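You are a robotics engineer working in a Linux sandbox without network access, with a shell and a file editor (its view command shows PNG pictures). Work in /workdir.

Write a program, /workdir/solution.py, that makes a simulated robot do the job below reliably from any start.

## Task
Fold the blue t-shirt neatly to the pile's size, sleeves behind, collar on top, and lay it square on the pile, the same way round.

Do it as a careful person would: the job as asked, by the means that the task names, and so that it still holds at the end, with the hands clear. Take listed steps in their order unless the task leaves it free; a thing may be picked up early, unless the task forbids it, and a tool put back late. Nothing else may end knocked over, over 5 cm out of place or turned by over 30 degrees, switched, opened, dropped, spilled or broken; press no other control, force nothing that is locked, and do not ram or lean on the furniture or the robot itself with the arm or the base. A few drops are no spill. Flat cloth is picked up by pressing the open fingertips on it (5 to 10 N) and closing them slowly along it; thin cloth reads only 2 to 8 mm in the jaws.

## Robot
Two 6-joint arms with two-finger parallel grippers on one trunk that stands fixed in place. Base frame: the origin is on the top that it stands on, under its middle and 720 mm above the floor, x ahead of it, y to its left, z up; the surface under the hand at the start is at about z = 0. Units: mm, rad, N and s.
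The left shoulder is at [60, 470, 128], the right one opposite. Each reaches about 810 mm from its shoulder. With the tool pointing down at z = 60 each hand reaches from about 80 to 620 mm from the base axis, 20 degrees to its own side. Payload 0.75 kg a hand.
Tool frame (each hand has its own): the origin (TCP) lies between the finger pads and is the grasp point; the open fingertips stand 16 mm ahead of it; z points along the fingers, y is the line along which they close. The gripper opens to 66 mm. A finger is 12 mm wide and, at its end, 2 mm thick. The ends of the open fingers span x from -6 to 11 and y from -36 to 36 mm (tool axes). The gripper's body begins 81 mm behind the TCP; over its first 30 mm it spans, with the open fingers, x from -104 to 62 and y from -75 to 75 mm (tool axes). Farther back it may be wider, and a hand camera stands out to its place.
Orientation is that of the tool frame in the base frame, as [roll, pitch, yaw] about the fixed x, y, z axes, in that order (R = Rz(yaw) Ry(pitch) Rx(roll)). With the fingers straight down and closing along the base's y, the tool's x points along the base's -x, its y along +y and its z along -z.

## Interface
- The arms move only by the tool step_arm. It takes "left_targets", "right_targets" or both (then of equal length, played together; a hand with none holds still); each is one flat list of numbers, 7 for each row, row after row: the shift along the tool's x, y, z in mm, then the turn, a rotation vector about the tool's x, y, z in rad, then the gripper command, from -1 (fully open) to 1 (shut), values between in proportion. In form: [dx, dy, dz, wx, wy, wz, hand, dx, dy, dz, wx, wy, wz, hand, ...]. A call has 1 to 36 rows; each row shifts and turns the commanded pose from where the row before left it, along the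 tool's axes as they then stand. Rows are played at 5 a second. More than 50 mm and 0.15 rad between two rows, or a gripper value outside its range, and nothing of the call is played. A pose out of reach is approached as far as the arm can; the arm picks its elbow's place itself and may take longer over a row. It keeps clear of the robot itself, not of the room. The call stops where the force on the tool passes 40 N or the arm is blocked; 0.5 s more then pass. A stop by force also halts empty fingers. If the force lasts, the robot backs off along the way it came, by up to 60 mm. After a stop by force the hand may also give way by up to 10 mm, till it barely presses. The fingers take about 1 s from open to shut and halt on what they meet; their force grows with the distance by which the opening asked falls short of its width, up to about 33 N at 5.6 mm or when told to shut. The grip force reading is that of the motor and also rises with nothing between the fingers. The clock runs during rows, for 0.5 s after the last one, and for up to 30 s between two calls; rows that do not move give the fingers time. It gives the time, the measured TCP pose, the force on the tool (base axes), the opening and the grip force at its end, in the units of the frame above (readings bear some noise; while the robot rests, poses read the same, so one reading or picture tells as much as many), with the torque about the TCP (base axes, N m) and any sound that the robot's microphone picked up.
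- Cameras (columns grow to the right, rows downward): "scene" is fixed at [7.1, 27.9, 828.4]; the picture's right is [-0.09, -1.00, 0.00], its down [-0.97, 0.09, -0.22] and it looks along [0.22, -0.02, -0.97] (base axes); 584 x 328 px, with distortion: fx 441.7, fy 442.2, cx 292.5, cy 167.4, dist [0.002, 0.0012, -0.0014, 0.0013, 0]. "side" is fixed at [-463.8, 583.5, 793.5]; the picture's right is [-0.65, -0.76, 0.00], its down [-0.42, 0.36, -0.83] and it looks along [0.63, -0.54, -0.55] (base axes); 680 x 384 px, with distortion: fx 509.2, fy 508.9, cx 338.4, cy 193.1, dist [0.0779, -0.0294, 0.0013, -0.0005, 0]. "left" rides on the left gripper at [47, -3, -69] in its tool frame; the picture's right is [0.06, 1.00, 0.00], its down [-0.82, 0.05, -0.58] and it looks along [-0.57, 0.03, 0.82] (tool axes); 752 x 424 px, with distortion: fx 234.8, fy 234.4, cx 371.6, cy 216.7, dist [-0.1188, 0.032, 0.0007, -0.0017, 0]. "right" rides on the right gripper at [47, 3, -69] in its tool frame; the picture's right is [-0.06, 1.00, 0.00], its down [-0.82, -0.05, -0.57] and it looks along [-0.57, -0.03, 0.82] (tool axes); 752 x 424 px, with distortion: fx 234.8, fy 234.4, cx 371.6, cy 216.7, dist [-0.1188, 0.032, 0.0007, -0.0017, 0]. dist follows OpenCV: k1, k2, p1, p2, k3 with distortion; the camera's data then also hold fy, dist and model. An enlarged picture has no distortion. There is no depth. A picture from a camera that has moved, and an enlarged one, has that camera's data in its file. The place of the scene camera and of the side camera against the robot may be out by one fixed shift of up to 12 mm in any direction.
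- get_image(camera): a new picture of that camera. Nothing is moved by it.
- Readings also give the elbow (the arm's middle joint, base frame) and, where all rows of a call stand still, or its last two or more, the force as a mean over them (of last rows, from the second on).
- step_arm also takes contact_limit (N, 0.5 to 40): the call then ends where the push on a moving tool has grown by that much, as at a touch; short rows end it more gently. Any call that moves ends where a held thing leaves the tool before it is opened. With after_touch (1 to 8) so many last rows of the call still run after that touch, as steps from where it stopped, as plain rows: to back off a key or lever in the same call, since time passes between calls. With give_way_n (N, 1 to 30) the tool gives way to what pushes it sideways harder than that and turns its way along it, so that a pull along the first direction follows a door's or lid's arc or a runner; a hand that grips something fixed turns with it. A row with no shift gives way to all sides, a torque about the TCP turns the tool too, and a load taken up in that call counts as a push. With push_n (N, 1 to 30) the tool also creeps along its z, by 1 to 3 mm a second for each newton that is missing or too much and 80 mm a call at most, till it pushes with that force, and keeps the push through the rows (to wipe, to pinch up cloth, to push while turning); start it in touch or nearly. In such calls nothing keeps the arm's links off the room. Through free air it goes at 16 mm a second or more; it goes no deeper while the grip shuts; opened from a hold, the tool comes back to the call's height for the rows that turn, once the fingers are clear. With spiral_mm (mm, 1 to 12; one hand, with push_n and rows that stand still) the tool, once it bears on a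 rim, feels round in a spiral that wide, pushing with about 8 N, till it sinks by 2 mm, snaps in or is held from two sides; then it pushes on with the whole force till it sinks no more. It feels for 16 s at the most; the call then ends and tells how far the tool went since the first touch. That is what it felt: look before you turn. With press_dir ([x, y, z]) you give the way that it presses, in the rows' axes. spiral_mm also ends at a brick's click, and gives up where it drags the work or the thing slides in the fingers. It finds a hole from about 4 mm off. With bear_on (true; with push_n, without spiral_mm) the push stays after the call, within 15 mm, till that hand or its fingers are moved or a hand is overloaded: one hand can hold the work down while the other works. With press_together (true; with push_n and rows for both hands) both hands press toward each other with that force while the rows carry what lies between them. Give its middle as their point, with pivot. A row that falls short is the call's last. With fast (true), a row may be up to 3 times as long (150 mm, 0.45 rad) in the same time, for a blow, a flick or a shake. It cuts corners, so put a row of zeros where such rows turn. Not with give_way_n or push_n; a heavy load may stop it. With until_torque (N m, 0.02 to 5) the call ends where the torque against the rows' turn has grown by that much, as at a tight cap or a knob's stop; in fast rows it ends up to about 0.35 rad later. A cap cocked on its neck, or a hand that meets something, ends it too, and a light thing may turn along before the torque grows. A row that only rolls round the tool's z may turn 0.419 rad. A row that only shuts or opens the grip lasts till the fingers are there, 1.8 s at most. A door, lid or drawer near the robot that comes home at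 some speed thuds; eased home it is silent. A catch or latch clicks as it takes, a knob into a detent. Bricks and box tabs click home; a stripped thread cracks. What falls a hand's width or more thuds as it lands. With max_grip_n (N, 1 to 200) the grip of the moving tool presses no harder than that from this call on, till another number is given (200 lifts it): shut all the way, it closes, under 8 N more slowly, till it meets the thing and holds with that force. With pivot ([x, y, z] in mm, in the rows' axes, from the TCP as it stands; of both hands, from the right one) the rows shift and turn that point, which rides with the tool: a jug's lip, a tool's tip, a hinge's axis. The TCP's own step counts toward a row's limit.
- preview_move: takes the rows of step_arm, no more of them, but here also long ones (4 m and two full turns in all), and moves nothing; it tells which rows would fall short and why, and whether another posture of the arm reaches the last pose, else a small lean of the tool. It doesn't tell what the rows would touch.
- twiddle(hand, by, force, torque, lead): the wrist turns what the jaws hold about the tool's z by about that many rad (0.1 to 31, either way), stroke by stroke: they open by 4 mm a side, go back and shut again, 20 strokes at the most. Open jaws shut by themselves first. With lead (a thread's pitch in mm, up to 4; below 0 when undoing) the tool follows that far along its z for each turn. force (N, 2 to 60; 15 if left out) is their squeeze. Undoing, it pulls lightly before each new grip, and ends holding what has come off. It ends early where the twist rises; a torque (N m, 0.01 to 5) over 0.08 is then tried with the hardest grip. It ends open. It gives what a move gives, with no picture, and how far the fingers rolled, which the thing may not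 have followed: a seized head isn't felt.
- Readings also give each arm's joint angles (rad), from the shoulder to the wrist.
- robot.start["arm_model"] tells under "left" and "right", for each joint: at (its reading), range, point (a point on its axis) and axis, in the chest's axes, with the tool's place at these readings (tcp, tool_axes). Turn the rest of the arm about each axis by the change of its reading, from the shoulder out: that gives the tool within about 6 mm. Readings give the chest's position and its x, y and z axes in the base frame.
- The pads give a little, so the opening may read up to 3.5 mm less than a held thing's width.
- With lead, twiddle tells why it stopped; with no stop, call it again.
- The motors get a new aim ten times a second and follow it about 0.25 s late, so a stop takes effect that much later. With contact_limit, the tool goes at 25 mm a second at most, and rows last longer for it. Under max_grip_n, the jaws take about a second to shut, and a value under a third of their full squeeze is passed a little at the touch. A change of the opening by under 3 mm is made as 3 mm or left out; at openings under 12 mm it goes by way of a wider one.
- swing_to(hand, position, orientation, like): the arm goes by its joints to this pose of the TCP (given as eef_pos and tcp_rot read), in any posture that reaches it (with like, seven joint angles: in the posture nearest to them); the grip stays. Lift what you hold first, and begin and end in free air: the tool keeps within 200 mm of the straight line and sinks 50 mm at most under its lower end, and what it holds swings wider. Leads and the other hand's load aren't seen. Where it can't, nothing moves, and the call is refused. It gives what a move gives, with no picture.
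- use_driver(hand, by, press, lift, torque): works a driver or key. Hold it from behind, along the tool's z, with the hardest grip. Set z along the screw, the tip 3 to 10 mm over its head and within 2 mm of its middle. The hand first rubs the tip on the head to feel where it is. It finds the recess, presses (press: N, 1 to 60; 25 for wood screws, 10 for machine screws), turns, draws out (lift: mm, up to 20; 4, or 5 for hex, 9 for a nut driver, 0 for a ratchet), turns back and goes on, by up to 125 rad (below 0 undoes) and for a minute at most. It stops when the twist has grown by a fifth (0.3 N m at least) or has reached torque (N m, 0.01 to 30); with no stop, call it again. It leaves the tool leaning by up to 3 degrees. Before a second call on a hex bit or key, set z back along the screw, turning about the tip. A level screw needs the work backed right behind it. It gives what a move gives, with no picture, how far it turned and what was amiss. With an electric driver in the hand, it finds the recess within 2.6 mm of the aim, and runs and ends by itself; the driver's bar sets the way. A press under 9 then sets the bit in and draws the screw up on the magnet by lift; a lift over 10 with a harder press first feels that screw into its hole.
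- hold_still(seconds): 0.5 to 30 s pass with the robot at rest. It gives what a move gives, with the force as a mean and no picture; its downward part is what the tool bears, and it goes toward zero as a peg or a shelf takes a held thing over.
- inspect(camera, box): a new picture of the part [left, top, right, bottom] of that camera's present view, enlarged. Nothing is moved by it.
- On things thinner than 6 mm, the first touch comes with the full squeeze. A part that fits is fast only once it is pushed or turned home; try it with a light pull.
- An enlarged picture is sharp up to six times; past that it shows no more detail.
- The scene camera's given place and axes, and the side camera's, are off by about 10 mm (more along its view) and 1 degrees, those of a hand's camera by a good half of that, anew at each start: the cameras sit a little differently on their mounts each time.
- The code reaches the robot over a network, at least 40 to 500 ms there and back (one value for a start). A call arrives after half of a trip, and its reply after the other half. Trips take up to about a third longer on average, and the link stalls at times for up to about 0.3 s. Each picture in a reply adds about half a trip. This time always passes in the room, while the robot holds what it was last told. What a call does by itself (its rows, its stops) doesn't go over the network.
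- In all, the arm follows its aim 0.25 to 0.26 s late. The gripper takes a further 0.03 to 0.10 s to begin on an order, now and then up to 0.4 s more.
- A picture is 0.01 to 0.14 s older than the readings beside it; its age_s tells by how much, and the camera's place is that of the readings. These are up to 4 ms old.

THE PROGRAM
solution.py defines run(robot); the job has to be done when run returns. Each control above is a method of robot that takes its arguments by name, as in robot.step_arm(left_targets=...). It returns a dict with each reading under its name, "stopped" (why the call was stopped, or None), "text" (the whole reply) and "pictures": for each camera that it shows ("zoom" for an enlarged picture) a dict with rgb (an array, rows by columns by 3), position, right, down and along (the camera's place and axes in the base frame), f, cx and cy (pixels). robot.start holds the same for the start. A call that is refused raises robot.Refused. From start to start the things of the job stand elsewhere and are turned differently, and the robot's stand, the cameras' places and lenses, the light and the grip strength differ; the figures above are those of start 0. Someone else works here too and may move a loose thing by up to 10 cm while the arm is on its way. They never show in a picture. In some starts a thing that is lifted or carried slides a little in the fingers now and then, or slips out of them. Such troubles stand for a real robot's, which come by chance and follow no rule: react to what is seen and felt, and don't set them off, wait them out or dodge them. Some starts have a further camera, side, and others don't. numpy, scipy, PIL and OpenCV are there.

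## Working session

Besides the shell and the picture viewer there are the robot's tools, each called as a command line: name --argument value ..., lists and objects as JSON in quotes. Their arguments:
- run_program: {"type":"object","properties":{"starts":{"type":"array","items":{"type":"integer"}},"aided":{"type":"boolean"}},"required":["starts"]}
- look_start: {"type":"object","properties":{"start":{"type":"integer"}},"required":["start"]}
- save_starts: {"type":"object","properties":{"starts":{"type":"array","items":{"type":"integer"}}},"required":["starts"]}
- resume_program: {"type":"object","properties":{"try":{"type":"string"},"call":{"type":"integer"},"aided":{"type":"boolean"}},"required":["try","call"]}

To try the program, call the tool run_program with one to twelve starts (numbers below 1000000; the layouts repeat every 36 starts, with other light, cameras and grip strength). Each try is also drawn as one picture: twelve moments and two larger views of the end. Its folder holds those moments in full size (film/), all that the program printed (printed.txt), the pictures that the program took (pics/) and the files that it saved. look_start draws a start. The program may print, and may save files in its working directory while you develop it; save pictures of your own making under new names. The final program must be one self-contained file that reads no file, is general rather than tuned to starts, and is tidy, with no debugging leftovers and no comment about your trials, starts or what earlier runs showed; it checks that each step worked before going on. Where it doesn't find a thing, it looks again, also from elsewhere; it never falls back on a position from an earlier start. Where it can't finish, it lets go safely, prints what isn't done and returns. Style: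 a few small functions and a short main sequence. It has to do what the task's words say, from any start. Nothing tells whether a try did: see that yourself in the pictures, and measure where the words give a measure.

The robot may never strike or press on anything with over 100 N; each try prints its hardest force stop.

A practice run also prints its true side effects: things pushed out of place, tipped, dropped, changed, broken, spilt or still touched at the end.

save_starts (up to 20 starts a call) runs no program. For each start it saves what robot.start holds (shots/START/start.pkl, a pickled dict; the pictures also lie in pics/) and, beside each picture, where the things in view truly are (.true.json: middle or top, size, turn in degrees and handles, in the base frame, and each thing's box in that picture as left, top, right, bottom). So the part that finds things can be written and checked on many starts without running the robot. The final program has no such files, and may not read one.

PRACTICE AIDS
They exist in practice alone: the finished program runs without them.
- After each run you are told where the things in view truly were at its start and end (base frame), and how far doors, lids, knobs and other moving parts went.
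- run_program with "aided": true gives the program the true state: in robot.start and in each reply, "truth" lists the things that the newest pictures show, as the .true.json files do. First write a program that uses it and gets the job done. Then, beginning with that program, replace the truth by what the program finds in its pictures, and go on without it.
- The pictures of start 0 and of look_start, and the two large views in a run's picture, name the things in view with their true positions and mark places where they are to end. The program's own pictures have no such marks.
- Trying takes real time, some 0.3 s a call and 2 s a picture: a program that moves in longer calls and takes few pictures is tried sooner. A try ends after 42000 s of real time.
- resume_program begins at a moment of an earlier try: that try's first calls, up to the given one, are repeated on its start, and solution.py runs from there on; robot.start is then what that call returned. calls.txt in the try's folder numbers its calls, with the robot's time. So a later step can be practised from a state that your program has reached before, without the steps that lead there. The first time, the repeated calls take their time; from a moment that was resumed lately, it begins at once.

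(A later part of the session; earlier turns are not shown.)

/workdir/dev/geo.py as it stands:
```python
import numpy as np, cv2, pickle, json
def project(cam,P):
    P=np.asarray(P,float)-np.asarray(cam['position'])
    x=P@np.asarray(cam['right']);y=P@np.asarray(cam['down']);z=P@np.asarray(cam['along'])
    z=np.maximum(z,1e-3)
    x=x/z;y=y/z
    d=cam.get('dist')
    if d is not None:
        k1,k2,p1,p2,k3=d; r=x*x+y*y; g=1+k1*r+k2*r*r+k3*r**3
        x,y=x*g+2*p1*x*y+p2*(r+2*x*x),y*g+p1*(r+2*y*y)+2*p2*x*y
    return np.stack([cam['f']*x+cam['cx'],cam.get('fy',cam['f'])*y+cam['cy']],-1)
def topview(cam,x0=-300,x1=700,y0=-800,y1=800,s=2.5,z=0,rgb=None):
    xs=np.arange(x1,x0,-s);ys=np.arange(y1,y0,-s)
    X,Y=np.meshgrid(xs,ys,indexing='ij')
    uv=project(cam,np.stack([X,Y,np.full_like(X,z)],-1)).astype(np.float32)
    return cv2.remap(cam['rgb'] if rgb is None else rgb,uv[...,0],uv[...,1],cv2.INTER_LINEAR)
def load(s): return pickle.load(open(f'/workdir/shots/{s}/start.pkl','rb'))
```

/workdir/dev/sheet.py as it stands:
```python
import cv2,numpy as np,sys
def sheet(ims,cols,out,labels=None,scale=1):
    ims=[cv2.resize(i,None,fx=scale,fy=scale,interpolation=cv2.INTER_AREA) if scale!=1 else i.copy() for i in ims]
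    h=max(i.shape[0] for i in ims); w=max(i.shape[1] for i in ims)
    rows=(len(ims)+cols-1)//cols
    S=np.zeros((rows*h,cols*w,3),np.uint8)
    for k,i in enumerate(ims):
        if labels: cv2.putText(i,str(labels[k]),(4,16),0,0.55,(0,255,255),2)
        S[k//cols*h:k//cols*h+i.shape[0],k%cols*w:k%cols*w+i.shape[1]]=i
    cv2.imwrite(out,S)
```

run_program --starts '[0]' --aided true

```text
start 0: the program ran to its end; ended at 23 s after 16 calls; force stops 0; side effects: stamped tee is still touched; picture: runs/003_start0/film.png
truly, at the start (base frame, mm): blue t-shirt middle [229.0, 65.0, 25.0], its own corners (two of the hem, then the upper outer ends) [[196.0, 89.0, 2.0], [222.0, 31.0, 39.0], [220.0, -44.0, 18.0], [208.0, 180.0, 1.0]], the middle of its top edge [329.0, -20.0, 5.0], 23% lying open; folded t-shirt middle [280.0, -223.0, 31.0], turned -78.0 degrees; folded t-shirt middle [290.0, -211.0, 10.0], turned -81.0 degrees
truly, at the end (base frame, mm): blue t-shirt middle [281.0, 162.0, 183.0], its own corners (two of the hem, then the upper outer ends) [[343.0, 204.0, 157.0], [244.0, 181.0, 2.0], [271.0, 189.0, 1.0], [278.0, 165.0, 370.0]], the middle of its top edge [342.0, 122.0, 169.0], 12% lying open; folded t-shirt middle [280.0, -223.0, 31.0], turned -78.0 degrees; folded t-shirt middle [290.0, -211.0, 10.0], turned -81.0 degrees
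{'name': 'blue t-shirt', 'centre': [283.0, 165.0, 183.0], 'corners': [[203.0, 179.0, 55.0], [321.0, 86.0, 122.0], [354.0, 197.0, 161.0], [228.0, 240.0, 85.0]], 'top_z': 394.0, 'own_corners': [[354.0, 197.0, 161.0], [248.0, 204.0, 2.0], [273.0, 191.0, 1.0], [277.0, 165.0, 370.0]], 'lies_open': 0.12, 'neck': [336.0, 113.0, 169.0]}]
img wall 1.2 clock None None ['scene']
    [{'name': 'blue t-shirt', 'centre': [282.0, 163.0, 183.0], 'corners': [[200.0, 175.0, 64.0], [293.0, 71.0, 47.0], [353.0, 192.0, 161.0], [232.0, 238.0, 93.0]], 'top_z': 395.0, 'own_corners': [[353.0, 192.0, 161.0], [247.0, 197.0, 2.0], [273.0, 191.0, 1.0], [277.0, 165.0, 370.0]], 'lies_open': 0.12, 'neck': [337.0, 112.0, 170.0]}]
img wall 1.6 clock None None ['side']
    [{'name': 'blue t-shirt', 'centre': [281.0, 162.0, 183.0], 'corners': [[199.0, 163.0, 64.0], [302.0, 72.0, 48.0], [348.0, 193.0, 159.0], [221.0, 230.0, 92.0]], 'top_z': 395.0, 'own_corners': [[348.0, 193.0, 159.0], [248.0, 187.0, 2.0], [272.0, 191.0, 1.0], [277.0, 165.0, 370.0]], 'lies_open': 0.11, 'neck': [339.0, 119.0, 169.0]}]
img wall 2.1 clock None None ['left']
    [{'name': 'blue t-shirt', 'centre': [281.0, 162.0, 183.0], 'corners': [[198.0, 154.0, 64.0], [310.0, 75.0, 48.0], [344.0, 206.0, 158.0], [204.0, 217.0, 83.0]], 'top_z': 395.0, 'own_corners': [[344.0, 206.0, 158.0], [244.0, 181.0, 2.0], [272.0, 189.0, 1.0], [277.0, 165.0, 370.0]], 'lies_open': 0.12, 'neck': [342.0, 124.0, 169.0]}]
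img wall 2.1 clock None None ['right']
    [{'name': 'blue t-shirt', 'centre': [281.0, 163.0, 183.0], 'corners': [[198.0, 153.0, 64.0], [313.0, 76.0, 48.0], [332.0, 218.0, 155.0], [208.0, 223.0, 92.0]], 'top_z': 395.0, 'own_corners': [[339.0, 209.0, 157.0], [244.0, 181.0, 2.0], [272.0, 189.0, 1.0], [277.0, 165.0, 370.0]], 'lies_open': 0.12, 'neck': [343.0, 126.0, 169.0]}]
hold wall 24.0 clock 22.9 None []
    left [300. 150. 480.] [278.6, 166.9, 385.8] [-3.124, 0.012, -3.138] [-7.5, 10.1, -13.8] 4.8 33.2 [0.946, 0.243, 0.0, 0.681, 0.0, 2.197, 0.949]
    right [ 330. -420.  250.] [330.5, -421.0, 246.9] [3.133, -0.012, 3.141] [-1.6, -0.1, -1.1] 66.0 0.1 [0.171, -0.269, 0.0, 1.794, 0.012, 1.628, 0.171]
    [{'name': 'blue t-shirt', 'centre': [281.0, 162.0, 183.0], 'corners': [[196.0, 163.0, 17.0], [308.0, 73.0, 49.0], [343.0, 204.0, 157.0], [213.0, 229.0, 93.0]], 'top_z': 395.0, 'own_corners': [[343.0, 204.0, 157.0], [244.0, 181.0, 2.0], [271.0, 189.0, 1.0], [278.0, 165.0, 370.0]], 'lies_open': 0.12, 'neck': [342.0, 121.0, 169.0]}]
```

```bash
cd /workdir/runs/003_start0; ls -R . | head -80; cat calls.txt; cut -c1-420 printed.txt | grep -v "blue t-shirt"
```

```text
.:
calls.txt
film
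film.png
pics
printed.txt
solution.py

./film:
00_0s.png
01_0s.png
02_3s.png
03_3s.png
04_8s.png
05_8s.png
06_16s.png
07_16s.png
08_19s.png
09_19s.png
10_23s.png
11_23s.png

./pics:
000_left.json
000_left.png
000_right.json
000_right.png
000_scene.json
000_scene.png
000_side.json
000_side.png
002_scene.json
002_scene.png
003_zoom.json
003_zoom.png
006_left.json
006_left.png
012_left.json
012_left.png
014_scene.json
014_scene.png
015_side.json
015_side.png
016_left.json
016_left.png
017_right.json
017_right.png
1 2.6 s step_arm
2 2.7 s get_image
3 2.9 s inspect
4 5.1 s step_arm
5 6.1 s step_arm
6 6.2 s get_image
7 8.0 s step_arm
8 9.0 s step_arm
9 16.0 s step_arm
10 16.1 s get_image
11 18.8 s step_arm
12 18.8 s get_image
13 19.0 s get_image
14 19.1 s get_image
15 19.2 s get_image
16 22.9 s hold_still
['Refused', 'start']
park wall 1.7 clock 2.6 None []
    left [330. 420. 250.] [332.6, 419.5, 248.9] [-3.135, -0.004, -3.138] [10.6, -2.5, 4.2] 66.0 0.1 [0.178, -0.269, 0.0, 1.787, 0.007, 1.625, 0.18]
    right [ 330. -420.  250.] [331.0, -420.8, 247.2] [3.131, -0.011, 3.14] [10.2, 2.4, 6.2] 66.0 0.0 [0.171, -0.269, 0.0, 1.794, 0.012, 1.627, 0.173]
clock: 2.6
left_eef_pos: [332.6, 419.5, 248.9]
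left_tcp_rot: [-3.135, -0.004, -3.138]
left_force: [10.6, -2.5, 4.2]
left_moment: [0.08, -0.21, 0.02]
left_gripper_width: 66.0
left_grip_force: 0.1
left_joint angles: [0.178, -0.269, 0.0, 1.787, 0.007, 1.625, 0.18]
left_elbow: [38.0, 473.9, 433.0]
right_eef_pos: [331.0, -420.8, 247.2]
right_tcp_rot: [3.131, -0.011, 3.14]
right_force: [10.2, 2.4, 6.2]
right_moment: [-0.19, 0.23, -0.04]
right_gripper_width: 66.0
right_grip_force: 0.0
right_joint angles: [0.171, -0.269, 0.0, 1.794, 0.012, 1.627, 0.173]
right_elbow: [37.9, -474.0, 432.9]
left joints allow a turn about the tool's z of: [3.142, -2.793]
right joints allow a turn about the tool's z of: [2.793, -3.142]
chest position: [-0.1, 0.1, 128.0]
chest axes: [[1.0, 0.0, 0.0], [0.0, 1.0, 0.0], [0.0, 0.0, 1.0]]
['stopped', 'text', 'clock', 'left_eef_pos', 'left_tcp_rot', 'left_force', 'left_moment', 'left_gripper_width', 'left_grip_force', 'left_joint angles', 'left_elbow', 'right_eef_pos', 'right_tcp_rot', 'right_force', 'right_moment', 'right_gripper_width', 'right_grip_force', 'right_joint angles', 'right_elbow', "left joints allow a turn about the tool's z of", "right joints allow a turn about the tool's z of", 'chest p
img wall 0.6 clock None None ['scene']
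taken
img wall 0.4 clock None None ['zoom']
2.52 times; it has an f, cx and cy of its own
{'position': array([  7.1,  27.9, 828.4]), 'right': array([-0.0894, -0.996 ,  0.    ]), 'down': array([-0.9705,  0.0871, -0.2249]), 'along': array([ 0.224 , -0.0201, -0.9744]), 'f': 1112.9, 'cx': 386.7, 'cy': 194.6, 'age_s': 0.049, 'rgb': (327, 584, 3)}
over wall 1.4 clock 5.1 None []
    left [208. 180. 100.] [206.2, 183.6, 100.4] [3.138, 0.0, 3.14] [-4.4, 8.4, -1.5] 66.0 0.1 [1.1, -0.026, 0.0, 2.044, -0.002, 1.127, 1.098]
    right [ 330. -420.  250.] [330.7, -420.9, 246.9] [3.131, -0.011, 3.141] [8.4, 1.8, 4.5] 66.0 0.0 [0.169, -0.271, 0.0, 1.796, 0.012, 1.627, 0.171]
down wall 2.4 clock 6.1 None []
    left [208. 180.  30.] [209.9, 177.1, 35.2] [-3.131, 0.009, 3.14] [1.3, -1.4, 5.4] 66.0 0.0 [1.1, 0.105, 0.0, 2.133, -0.002, 0.892, 1.098]
    right [ 330. -420.  250.] [330.7, -420.9, 246.8] [3.131, -0.011, 3.141] [8.5, 2.5, 4.5] 66.0 0.0 [0.169, -0.271, 0.0, 1.796, 0.012, 1.627, 0.171]
touch wall 15.0 clock 8.0 stopped in row 6 (left hand): the force on the tool changed by as much as was asked; the commanded pose now lies on the row's line, as far along as the tool got []
    left [208. 180.   0.] [210.6, 175.4, 18.4] [-3.121, 0.014, 3.141] [1.2, 0.0, -0.7] 66.0 0.1 [1.1, 0.141, 0.0, 2.154, -0.003, 0.822, 1.1]
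    right [ 330. -420.  250.] [331.2, -421.0, 246.7] [3.129, -0.009, 3.141] [3.5, 0.4, 2.1] 66.0 0.1 [0.169, -0.271, 0.0, 1.796, 0.014, 1.623, 0.169]
clock: 8.0
left_eef_pos: [210.6, 175.4, 18.4]
left_tcp_rot: [-3.121, 0.014, 3.141]
left_force: [1.2, 0.0, -0.7]
left_moment: [-0.51, -0.11, 0.06]
left_gripper_width: 66.0
left_grip_force: 0.1
left_joint angles: [1.1, 0.141, 0.0, 2.154, -0.003, 0.822, 1.1]
left_elbow: [106.0, 379.8, 417.1]
right_eef_pos: [331.2, -421.0, 246.7]
right_tcp_rot: [3.129, -0.009, 3.141]
right_force: [3.5, 0.4, 2.1]
right_moment: [-0.02, 0.0, -0.02]
right_gripper_width: 66.0
right_grip_force: 0.1
right_joint angles: [0.169, -0.271, 0.0, 1.796, 0.014, 1.623, 0.169]
right_elbow: [37.9, -474.0, 432.9]
left joints allow a turn about the tool's z of: [4.014, -1.92]
chest position: [-0.1, 0.1, 128.0]
chest axes: [[1.0, 0.0, 0.0], [0.0, 1.0, 0.0], [0.0, 0.0, 1.0]]
stopped in row 6 (left hand): the force on the tool changed by as much as was asked; the commanded pose now lies on the row's line, as far along as the tool got
still wall 9.8 clock 9.0 None []
    left [208. 180.   0.] [210.6, 175.4, 18.5] [-3.121, 0.014, 3.141] [1.5, -1.4, -0.4] 66.0 0.0 [1.1, 0.141, 0.0, 2.154, -0.003, 0.822, 1.1]
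    right [ 330. -420.  250.] [330.6, -421.3, 246.8] [3.131, -0.012, 3.141] [-1.6, -1.1, -1.8] 66.0 0.0 [0.169, -0.271, 0.0, 1.796, 0.012, 1.627, 0.169]
close wall 91.3 clock 16.0 None []
    left [208. 180.   0.] [211.4, 170.5, 19.2] [-3.101, 0.021, 3.14] [0.6, -1.3, 10.2] 6.6 14.4 [1.103, 0.141, 0.0, 2.15, 0.0, 0.806, 1.1]
    right [ 330. -420.  250.] [330.4, -421.1, 246.7] [3.131, -0.012, 3.141] [-3.2, -0.8, -2.2] 66.0 0.2 [0.169, -0.271, 0.0, 1.796, 0.012, 1.627, 0.171]
clock: 16.0
left_eef_pos: [211.4, 170.5, 19.2]
left_tcp_rot: [-3.101, 0.021, 3.14]
left_force: [0.6, -1.3, 10.2]
left_mean force: [0.21, -1.63, 10.82]
left_moment: [-0.16, 0.11, 0.08]
left_gripper_width: 6.6
left_grip_force: 14.4
left_joint angles: [1.103, 0.141, 0.0, 2.15, 0.0, 0.806, 1.1]
left_elbow: [106.0, 379.8, 417.1]
right_eef_pos: [330.4, -421.1, 246.7]
right_tcp_rot: [3.131, -0.012, 3.141]
right_force: [-3.2, -0.8, -2.2]
right_mean force: [-1.66, -0.74, -1.16]
right_moment: [0.09, -0.17, 0.03]
right_gripper_width: 66.0
right_grip_force: 0.2
right_joint angles: [0.169, -0.271, 0.0, 1.796, 0.012, 1.627, 0.171]
right_elbow: [37.9, -474.0, 432.9]
left joints allow a turn about the tool's z of: [4.014, -1.92]
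chest position: [-0.1, 0.1, 128.0]
chest axes: [[1.0, 0.0, 0.0001], [0.0, 1.0, 0.0001], [-0.0001, -0.0001, 1.0]]
lift wall 30.0 clock 18.8 None []
    left [300. 150. 480.] [278.4, 167.2, 384.9] [-3.126, 0.011, -3.138] [-9.7, 12.2, -15.9] 4.8 33.1 [0.946, 0.241, 0.0, 0.688, 0.0, 2.194, 0.949]
    right [ 330. -420.  250.] [330.5, -421.1, 246.8] [3.133, -0.012, 3.141] [-2.8, -0.5, -0.6] 66.0 0.0 [0.171, -0.271, 0.0, 1.796, 0.012, 1.627, 0.171]
img wall 1.2 clock None None ['scene']
img wall 1.6 clock None None ['side']
img wall 2.1 clock None None ['left']
img wall 2.1 clock None None ['right']
hold wall 24.0 clock 22.9 None []
    left [300. 150. 480.] [278.6, 166.9, 385.8] [-3.124, 0.012, -3.138] [-7.5, 10.1, -13.8] 4.8 33.2 [0.946, 0.243, 0.0, 0.681, 0.0, 2.197, 0.949]
    right [ 330. -420.  250.] [330.5, -421.0, 246.9] [3.133, -0.012, 3.141] [-1.6, -0.1, -1.1] 66.0 0.1 [0.171, -0.269, 0.0, 1.794, 0.012, 1.628, 0.171]
```

View /workdir/runs/003_start0/film.png

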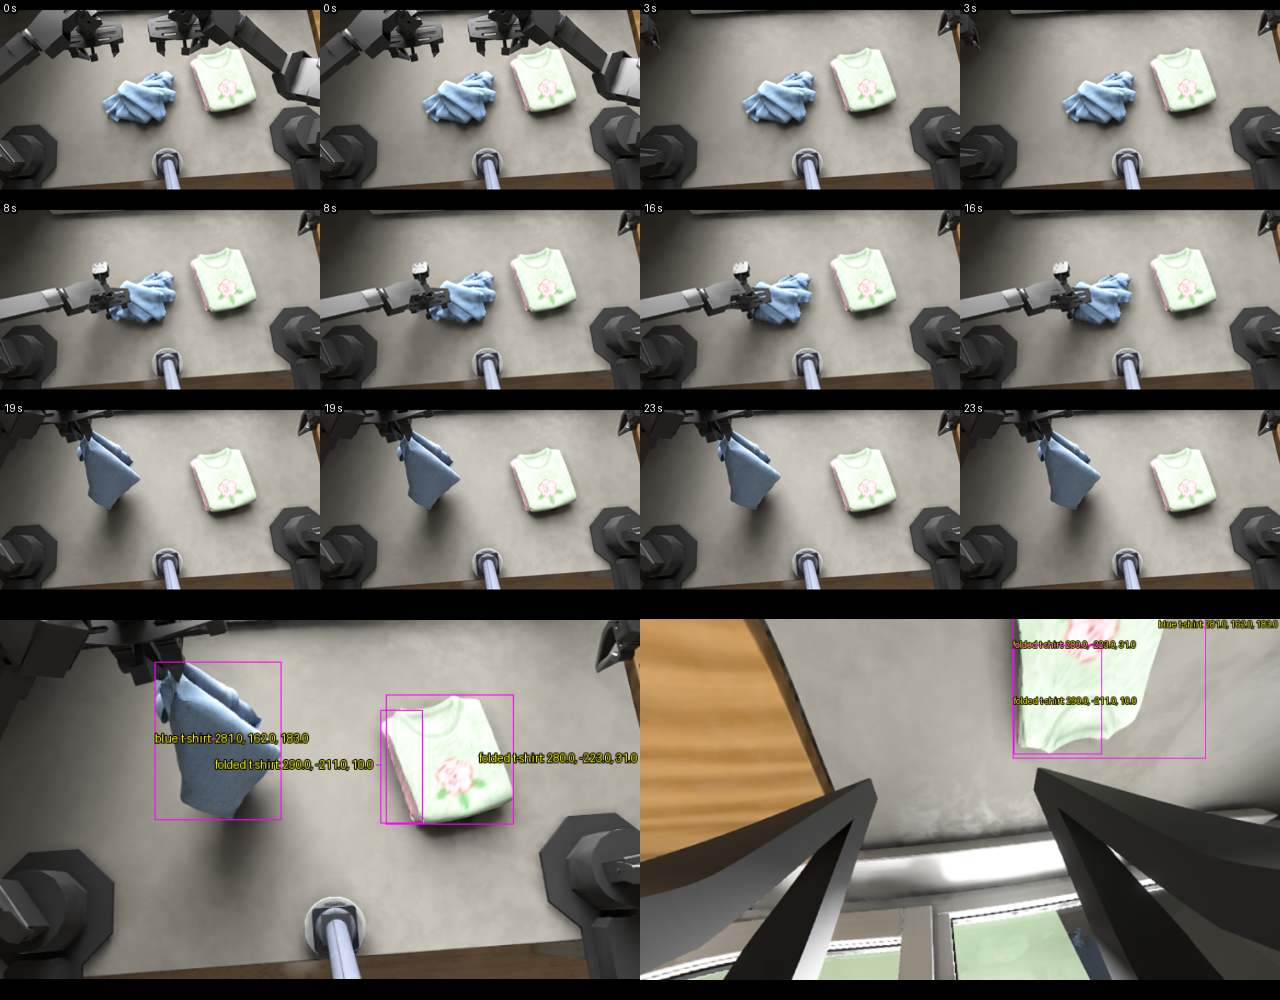

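```bash
cd /workdir/dev; python3 -c "
from sheet import *
import glob
f=['003_zoom','006_left','012_left','015_side','016_left','017_right']
sheet([cv2.imread(f'../runs/003_start0/pics/{n}.png') for n in f],2,'../view/a.png',f)
"; cat ../runs/003_start0/pics/006_left.json; grep blue ../runs/003_start0/printed.txt | head -12 | cut -c1-400
```

```text
{"position": [162.6, 175.3, 102.7], "right": [-0.0587, 0.9983, -0.0107], "down": [0.8127, 0.0541, 0.5802], "along": [0.5796, 0.0253, -0.8145], "f": 234.8, "cx": 371.6, "cy": 216.7, "fy": 234.4, "dist": [-0.1188, 0.032, 0.0007, -0.0017, 0], "model": "radial", "age_s": 0.05}    [{'name': 'blue t-shirt', 'centre': [229.0, 65.0, 25.0], 'corners': [[153.0, 161.0, 9.0], [161.0, -6.0, 26.0], [325.0, -29.0, 5.0], [229.0, 211.0, 10.0]], 'top_z': 73.0, 'own_corners': [[196.0, 89.0, 2.0], [222.0, 31.0, 39.0], [220.0, -44.0, 18.0], [208.0, 180.0, 1.0]], 'lies_open': 0.23, 'neck': [329.0, -20.0, 5.0]}]
    [{'name': 'blue t-shirt', 'centre': [229.0, 65.0, 25.0], 'corners': [[153.0, 161.0, 9.0], [161.0, -6.0, 26.0], [325.0, -29.0, 5.0], [229.0, 211.0, 10.0]], 'top_z': 73.0, 'own_corners': [[196.0, 89.0, 2.0], [222.0, 31.0, 39.0], [220.0, -44.0, 18.0], [208.0, 180.0, 1.0]], 'lies_open': 0.23, 'neck': [329.0, -20.0, 5.0]}]
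    [{'name': 'blue t-shirt', 'centre': [229.0, 65.0, 25.0], 'corners': [[153.0, 161.0, 9.0], [161.0, -6.0, 26.0], [325.0, -29.0, 5.0], [229.0, 211.0, 10.0]], 'top_z': 73.0, 'own_corners': [[196.0, 89.0, 2.0], [222.0, 31.0, 39.0], [220.0, -44.0, 18.0], [208.0, 180.0, 1.0]], 'lies_open': 0.23, 'neck': [329.0, -20.0, 5.0]}]
    [{'name': 'blue t-shirt', 'centre': [229.0, 65.0, 25.0], 'corners': [[153.0, 161.0, 9.0], [161.0, -6.0, 26.0], [325.0, -29.0, 5.0], [229.0, 211.0, 10.0]], 'top_z': 73.0, 'own_corners': [[196.0, 89.0, 2.0], [222.0, 31.0, 39.0], [220.0, -44.0, 18.0], [208.0, 180.0, 1.0]], 'lies_open': 0.23, 'neck': [329.0, -20.0, 5.0]}]
    [{'name': 'blue t-shirt', 'centre': [229.0, 65.0, 25.0], 'corners': [[153.0, 160.0, 9.0], [161.0, -6.0, 26.0], [325.0, -29.0, 5.0], [229.0, 211.0, 10.0]], 'top_z': 73.0, 'own_corners': [[196.0, 89.0, 2.0], [222.0, 31.0, 39.0], [220.0, -44.0, 18.0], [208.0, 180.0, 1.0]], 'lies_open': 0.23, 'neck': [329.0, -20.0, 5.0]}]
    [{'name': 'blue t-shirt', 'centre': [229.0, 65.0, 24.0], 'corners': [[156.0, 160.0, 10.0], [155.0, -2.0, 16.0], [325.0, -29.0, 5.0], [229.0, 208.0, 10.0]], 'top_z': 72.0, 'own_corners': [[196.0, 89.0, 2.0], [222.0, 31.0, 39.0], [220.0, -44.0, 18.0], [209.0, 178.0, 1.0]], 'lies_open': 0.23, 'neck': [329.0, -20.0, 5.0]}]
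    [{'name': 'blue t-shirt', 'centre': [229.0, 65.0, 24.0], 'corners': [[156.0, 160.0, 10.0], [155.0, -3.0, 16.0], [325.0, -29.0, 5.0], [229.0, 208.0, 10.0]], 'top_z': 72.0, 'own_corners': [[196.0, 89.0, 2.0], [222.0, 31.0, 39.0], [220.0, -44.0, 18.0], [209.0, 178.0, 1.0]], 'lies_open': 0.23, 'neck': [329.0, -20.0, 5.0]}]
    [{'name': 'blue t-shirt', 'centre': [226.0, 83.0, 25.0], 'corners': [[158.0, 181.0, 12.0], [152.0, 15.0, 19.0], [312.0, -29.0, 7.0], [248.0, 184.0, 12.0]], 'top_z': 72.0, 'own_corners': [[193.0, 103.0, 2.0], [219.0, 51.0, 38.0], [217.0, -28.0, 27.0], [210.0, 170.0, 3.0]], 'lies_open': 0.21, 'neck': [324.0, -4.0, 5.0]}]
    [{'name': 'blue t-shirt', 'centre': [283.0, 165.0, 183.0], 'corners': [[203.0, 179.0, 55.0], [321.0, 86.0, 122.0], [354.0, 197.0, 161.0], [228.0, 240.0, 85.0]], 'top_z': 394.0, 'own_corners': [[354.0, 197.0, 161.0], [248.0, 204.0, 2.0], [273.0, 191.0, 1.0], [277.0, 165.0, 370.0]], 'lies_open': 0.12, 'neck': [336.0, 113.0, 169.0]}]
    [{'name': 'blue t-shirt', 'centre': [282.0, 163.0, 183.0], 'corners': [[200.0, 175.0, 64.0], [293.0, 71.0, 47.0], [353.0, 192.0, 161.0], [232.0, 238.0, 93.0]], 'top_z': 395.0, 'own_corners': [[353.0, 192.0, 161.0], [247.0, 197.0, 2.0], [273.0, 191.0, 1.0], [277.0, 165.0, 370.0]], 'lies_open': 0.12, 'neck': [337.0, 112.0, 170.0]}]
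    [{'name': 'blue t-shirt', 'centre': [281.0, 162.0, 183.0], 'corners': [[199.0, 163.0, 64.0], [302.0, 72.0, 48.0], [348.0, 193.0, 159.0], [221.0, 230.0, 92.0]], 'top_z': 395.0, 'own_corners': [[348.0, 193.0, 159.0], [248.0, 187.0, 2.0], [272.0, 191.0, 1.0], [277.0, 165.0, 370.0]], 'lies_open': 0.11, 'neck': [339.0, 119.0, 169.0]}]
    [{'name': 'blue t-shirt', 'centre': [281.0, 162.0, 183.0], 'corners': [[198.0, 154.0, 64.0], [310.0, 75.0, 48.0], [344.0, 206.0, 158.0], [204.0, 217.0, 83.0]], 'top_z': 395.0, 'own_corners': [[344.0, 206.0, 158.0], [244.0, 181.0, 2.0], [272.0, 189.0, 1.0], [277.0, 165.0, 370.0]], 'lies_open': 0.12, 'neck': [342.0, 124.0, 169.0]}]
```

View /workdir/view/a.png

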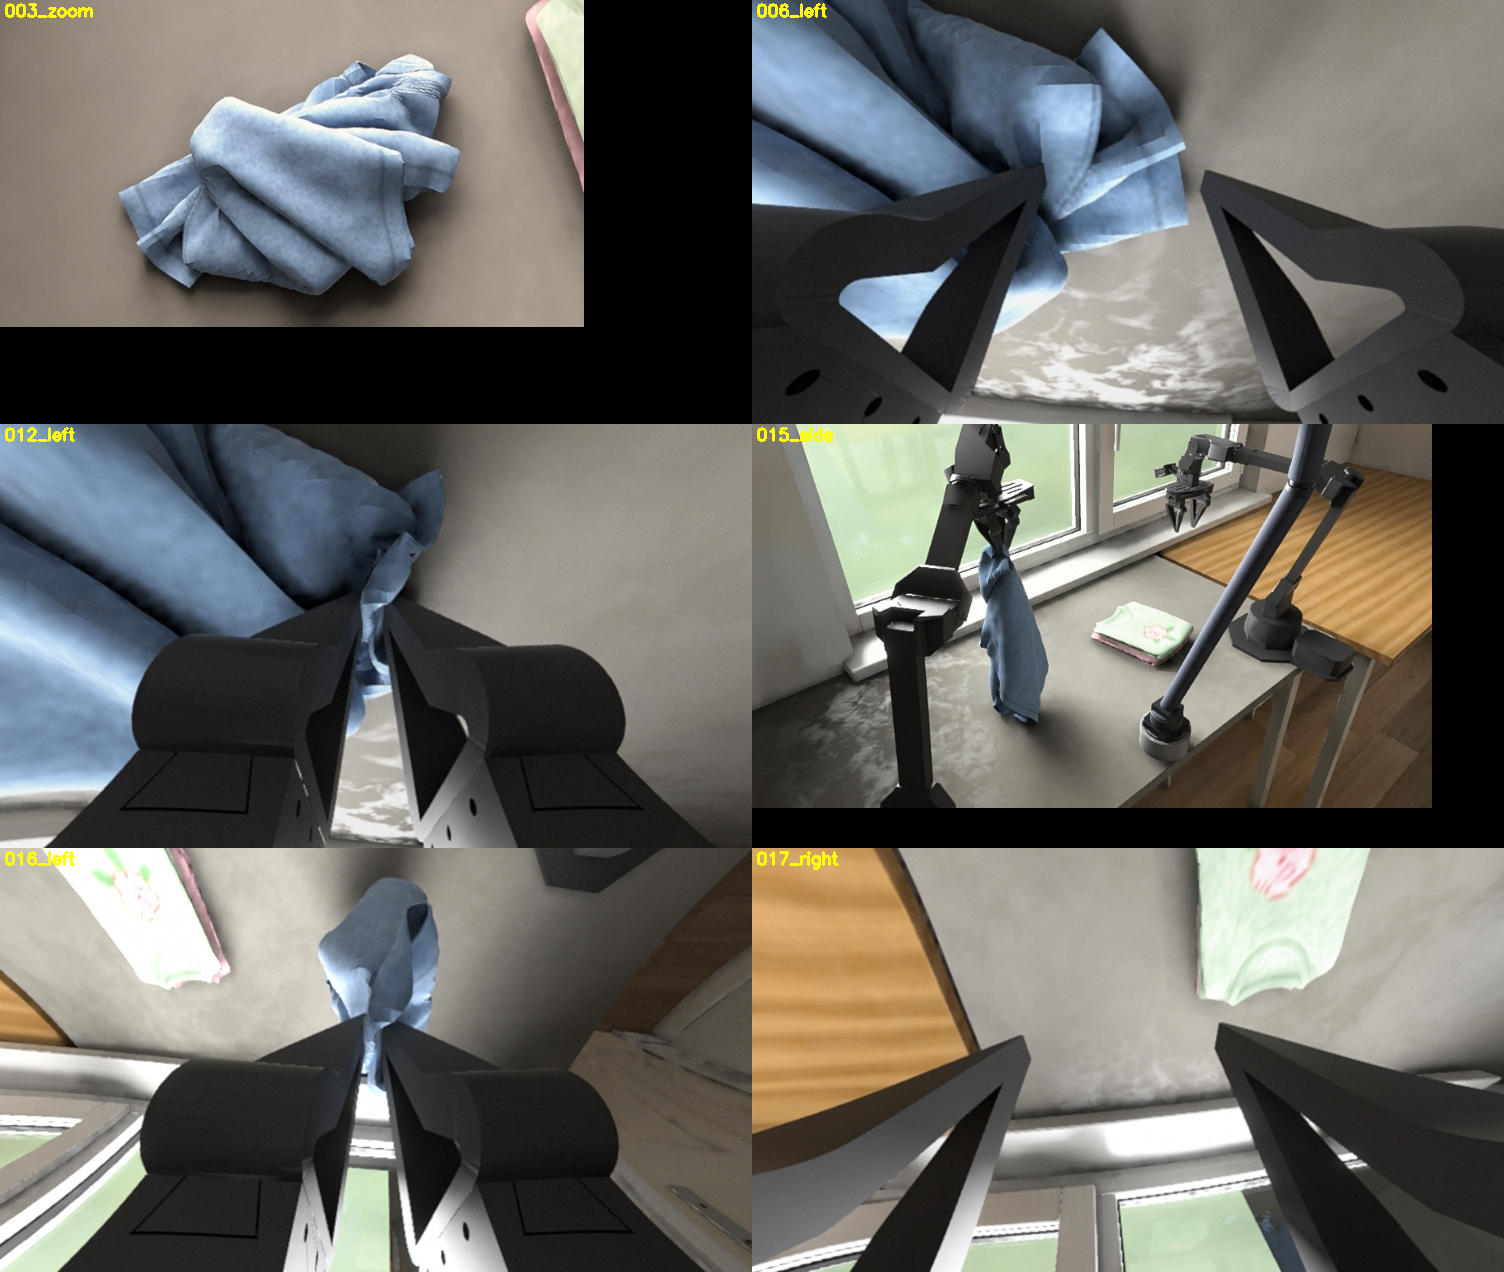

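```bash
cd /workdir/dev; cat > kin.py <<'E'
import numpy as np
from scipy.spatial.transform import Rotation as Rot
SH={'left':np.array([60.,470,128]),'right':np.array([60.,-470,128])}
U,F,T=305.9,300.0,199.8
def planar(r,z,tilt):
    """r: horizontal distance of TCP from shoulder, tilt outward from down; returns shoulder,elbow,wrist angles or None"""
    wr=r-T*np.sin(tilt); wz=z-128+T*np.cos(tilt); d=np.hypot(wr,wz)
    if d>U+F-0.5: return None
    q=np.arccos((d*d-U*U-F*F)/(2*U*F))
    a=np.arctan2(wr,wz)-np.arctan2(F*np.sin(q),U+F*np.cos(q))  # upper arm from vertical
    w=np.pi-tilt-(a+q)
    return a-0.197,q+0.197,w
if __name__=='__main__':
    print(planar(np.hypot(249.3,299.6),229,0)); print(planar(np.hypot(218.4,302.8),384.9,0))
    print('min tilt (deg) for r (cols), z (rows)')
    rs=range(150,800,50); print('    ',*['%4d'%r for r in rs])
    for z in (20,60,120,200,300,400,450,500,550,600,650,700,750):
        row=[]
        for r in rs:
            for t in range(0,140):
                s=planar(r,z,np.radians(t))
                if s and s[2]<2.1 and 0.45<s[1]<3.0 and -1.7<s[0]<1.2: break
            else: t=-1
            row.append('%4d'%t)
        print('%4d'%z,*row)
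E
python3 kin.py; python3 -c "
from geo import *
m=load(0)['arm_model']['left'];p=np.array(m['point']);print(np.linalg.norm(p[3]-p[2]),np.linalg.norm(p[5]-p[3]),np.linalg.norm(np.array(m['tcp'])-p[5]))"
```

```text
(np.float64(0.10120463083982195), np.float64(1.4415855738803116), np.float64(1.5988024488696597))
(np.float64(0.2601362271850242), np.float64(0.6579195363373482), np.float64(2.223536890067421))
min tilt (deg) for r (cols), z (rows)
      150  200  250  300  350  400  450  500  550  600  650  700  750
  20    0    0    0    0    0    0    0    0    0    2   16   31   49
  60    0    0    0    0    0    0    0    0    0    4   18   33   50
 120    0    0    0    0    0    0    0    0    0    9   23   37   53
 200    0    0    0    0    0    0    0    0    4   18   31   45   61
 300    0    0    0    0    0    0    0    8   21   32   44   58   75
 400    8    5    4    4    6   11   19   30   40   50   62   76  102
 450   19   16   15   15   17   23   32   41   50   60   72   87   -1
 500   29   27   26   26   30   37   45   53   61   71   83  104   -1
 550   40   38   37   40   45   51   58   65   73   83   98   -1   -1
 600   51   51   53   56   60   65   70   77   86   98   -1   -1   -1
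 650   67   67   68   70   74   78   84   91  101  120   -1   -1   -1
 700   83   82   83   85   88   92   98  107  123   -1   -1   -1   -1
 750   97   97   97   99  102  108  116  133   -1   -1   -1   -1   -1
305.8669155041127 299.95879717054476 199.82287156379275
```

```bash
cd /workdir/dev; cat > lib0.py <<'E'
import numpy as np, cv2, time, pickle
from scipy.spatial.transform import Rotation as Rot
HANDS=('left','right')
SH={'left':np.array([60.,470,128]),'right':np.array([60.,-470,128])}
def down(yaw=0.,tilt=0.,toward=0.):
    "fingers down, turned by yaw, then leaning by tilt so that they point toward the compass angle"
    return Rot.from_rotvec(tilt*np.array([np.sin(toward),-np.cos(toward),0])).as_matrix()@Rot.from_euler('z',yaw).as_matrix()@np.diag([-1.,1,-1])
def radial(h,p): return np.arctan2(p[1]-SH[h][1],p[0]-SH[h][0])
def grip(w): return 1-w/33.
class Bot:
    def __init__(s,robot):
        s.robot=robot; s.r=robot.start; s.log=[]; s.truth=robot.start.get('truth'); s.T0=time.time()
        s.cmd={h:[s.pos(h),s.rot(h),-1. if s.r[h+'_gripper_width']>60 else 1. if s.r[h+'_grip_force']>10 else grip(s.r[h+'_gripper_width'])] for h in HANDS}
    def pos(s,h): return np.array(s.r[h+'_eef_pos'],float)
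    def rot(s,h): return Rot.from_euler('xyz',s.r[h+'_tcp_rot']).as_matrix()
    def shirt(s): return [t for t in s.truth if 'blue' in t['name']][0]
    def note(s,tag,r,t0,hands=()):
        if r.get('truth'): s.truth=r['truth']
        print('%s wall %.0f clock %s %s'%(tag,time.time()-t0,r.get('clock'),(r['stopped'] or '')[:90]))
        for h in hands:
            e=Rot.from_matrix(s.rot(h)@s.cmd[h][1].T).as_rotvec()
            print('    %s cmd %s off %s rot %s F %s w %.1f gf %.0f'%(h[0],s.cmd[h][0].round(),(s.pos(h)-s.cmd[h][0]).round(1),np.degrees(e).round(1),r[h+'_force'],r[h+'_gripper_width'],r[h+'_grip_force']))
    def tell(s):
        t=s.shirt(); print('    TRUTH',t['own_corners'],'neck',t['neck'],'open',t['lies_open'],'top',t['top_z'])
    def path(s,tag,pts,step=45,turn=0.14,**opts):
        "pts: list of dict hand->(p,R,g); optional keys n, step"
        hs=[h for h in HANDS if any(h in g for g in pts)]; rows={h:[] for h in hs}; poses={h:[] for h in hs}
        cur={h:list(s.cmd[h]) for h in hs}
        for g in pts:
            goal={h:[c if v is None else v for v,c in zip(g.get(h,(None,)*3),cur[h])] for h in hs}
            N=g.get('n',1)
            for h in hs:
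                p,R,_=goal[h]
                N=max(N,int(np.ceil(np.linalg.norm(np.array(p)-cur[h][0])/g.get('step',step))),int(np.ceil(Rot.from_matrix(cur[h][1].T@R).magnitude()/turn)))
            for h in hs:
                p,R,gr=goal[h]; w=Rot.from_matrix(cur[h][1].T@R).as_rotvec()/N; d=(np.array(p)-cur[h][0])/N; Rc=cur[h][1]
                for i in range(N):
                    rows[h].append([*(Rc.T@d),*w,gr]); Rc=Rc@Rot.from_rotvec(w).as_matrix(); poses[h].append([cur[h][0]+d*(i+1),Rc,gr])
                cur[h]=[np.array(p,float),R,gr]
        n=len(rows[hs[0]])
        for a in range(0,n,36):
            t0=time.time(); b=min(n,a+36)
            s.r=s.robot.step_arm(**{h+'_targets':[float(x) for r in rows[h][a:b] for x in r] for h in hs},**opts)
            for h in hs: s.cmd[h]=poses[h][b-1]
            s.note(tag,s.r,t0,hs)
            extra=s.r['text'].split('chest axes')[1].split('\n')[1:]
            if extra: print('    TEXT',' '.join(extra)[:300])
            if s.r['stopped']:
                for h in hs: s.cmd[h]=[s.pos(h),s.rot(h),s.cmd[h][2]]
                break
        s.log.append((tag,{k:v for k,v in s.r.items() if k not in('text','pictures')},{h:list(s.cmd[h]) for h in HANDS}))
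        return s.r
    def move(s,tag,step=45,n=1,opts={},**g): return s.path(tag,[dict(g,n=n)],step,**opts)
    def pic(s,c,box=None):
        t0=time.time(); r=s.robot.get_image(camera=c) if box is None else s.robot.inspect(camera=c,box=[int(x) for x in box])
        if r.get('truth'): s.truth=r['truth']
        p=r['pictures'][c if box is None else 'zoom']
        s.log.append(('pic '+c,{k:v for k,v in p.items() if k!='rgb'},r.get('truth')))
        return p
    def save(s): pickle.dump(s.log,open('log.pkl','wb')); print('total wall %.0f'%(time.time()-s.T0), 'began',time.strftime('%H:%M:%S',time.gmtime(s.T0)))
E
cat > e2.py <<'E'
def run(robot):
    b=Bot(robot); t=b.shirt(); A,B=np.array(t['own_corners'][2:]); c=np.array(t['centre'])
    pile=[x for x in b.truth if 'folded' in x['name']][0]; free='left' if pile['centre'][1]<0 else 'right'; sg=1 if free=='left' else -1
    park={'left':([300,480,280],down(),-1),'right':([300,-480,280],down(),-1)}
    b.move('park',**park); b.pic('scene')
    for h,s in (('left',1),('right',-1)):
        for p,yaw,tilt in (([200,s*60,330],0,0),([200,s*250,330],0,0),([330,s*100,250],0,0),([220,s*150,330],-s*1.2,0),([200,s*200,520],0,0.7),([200,s*200,520],s*1.5,0.7)):
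            b.move('view',**{h:(p,down(yaw,tilt,radial(h,p)),-1)}); b.pic(h)
        b.move('park',**{h:park[h]})
    for P in (A,B):
        h='left' if P[1]>c[1] else 'right'
        u=(P-c)[:2]; u/=np.linalg.norm(u); yaw=np.arctan2(-u[1],-u[0])
        if abs(yaw)>2.2: yaw-=np.sign(yaw)*np.pi
        b.move('over',**{h:([P[0],P[1],220],down(yaw),-1)}); b.pic(h)
        b.move('over',**{h:([P[0],P[1],110],down(yaw),-1)}); b.pic(h)
        b.move('up',**{h:([P[0],P[1],220],down(yaw),-1)})
        b.move('park',**{h:park[h]})
    for p in ([330,sg*420],[330,sg*300]):
        b.move('over',**{free:([*p,50],down(),grip(30))})
        for z in (20,15,10,5,0,-5,-10,-15,10,30):
            b.move('press',n=2,**{free:([*p,z],None,None)})
            if z==0: b.pic(free)
    b.move('park',**park)
    b.save()
E
cat lib0.py e2.py > ../solution.py
```

```text
(no output)
```

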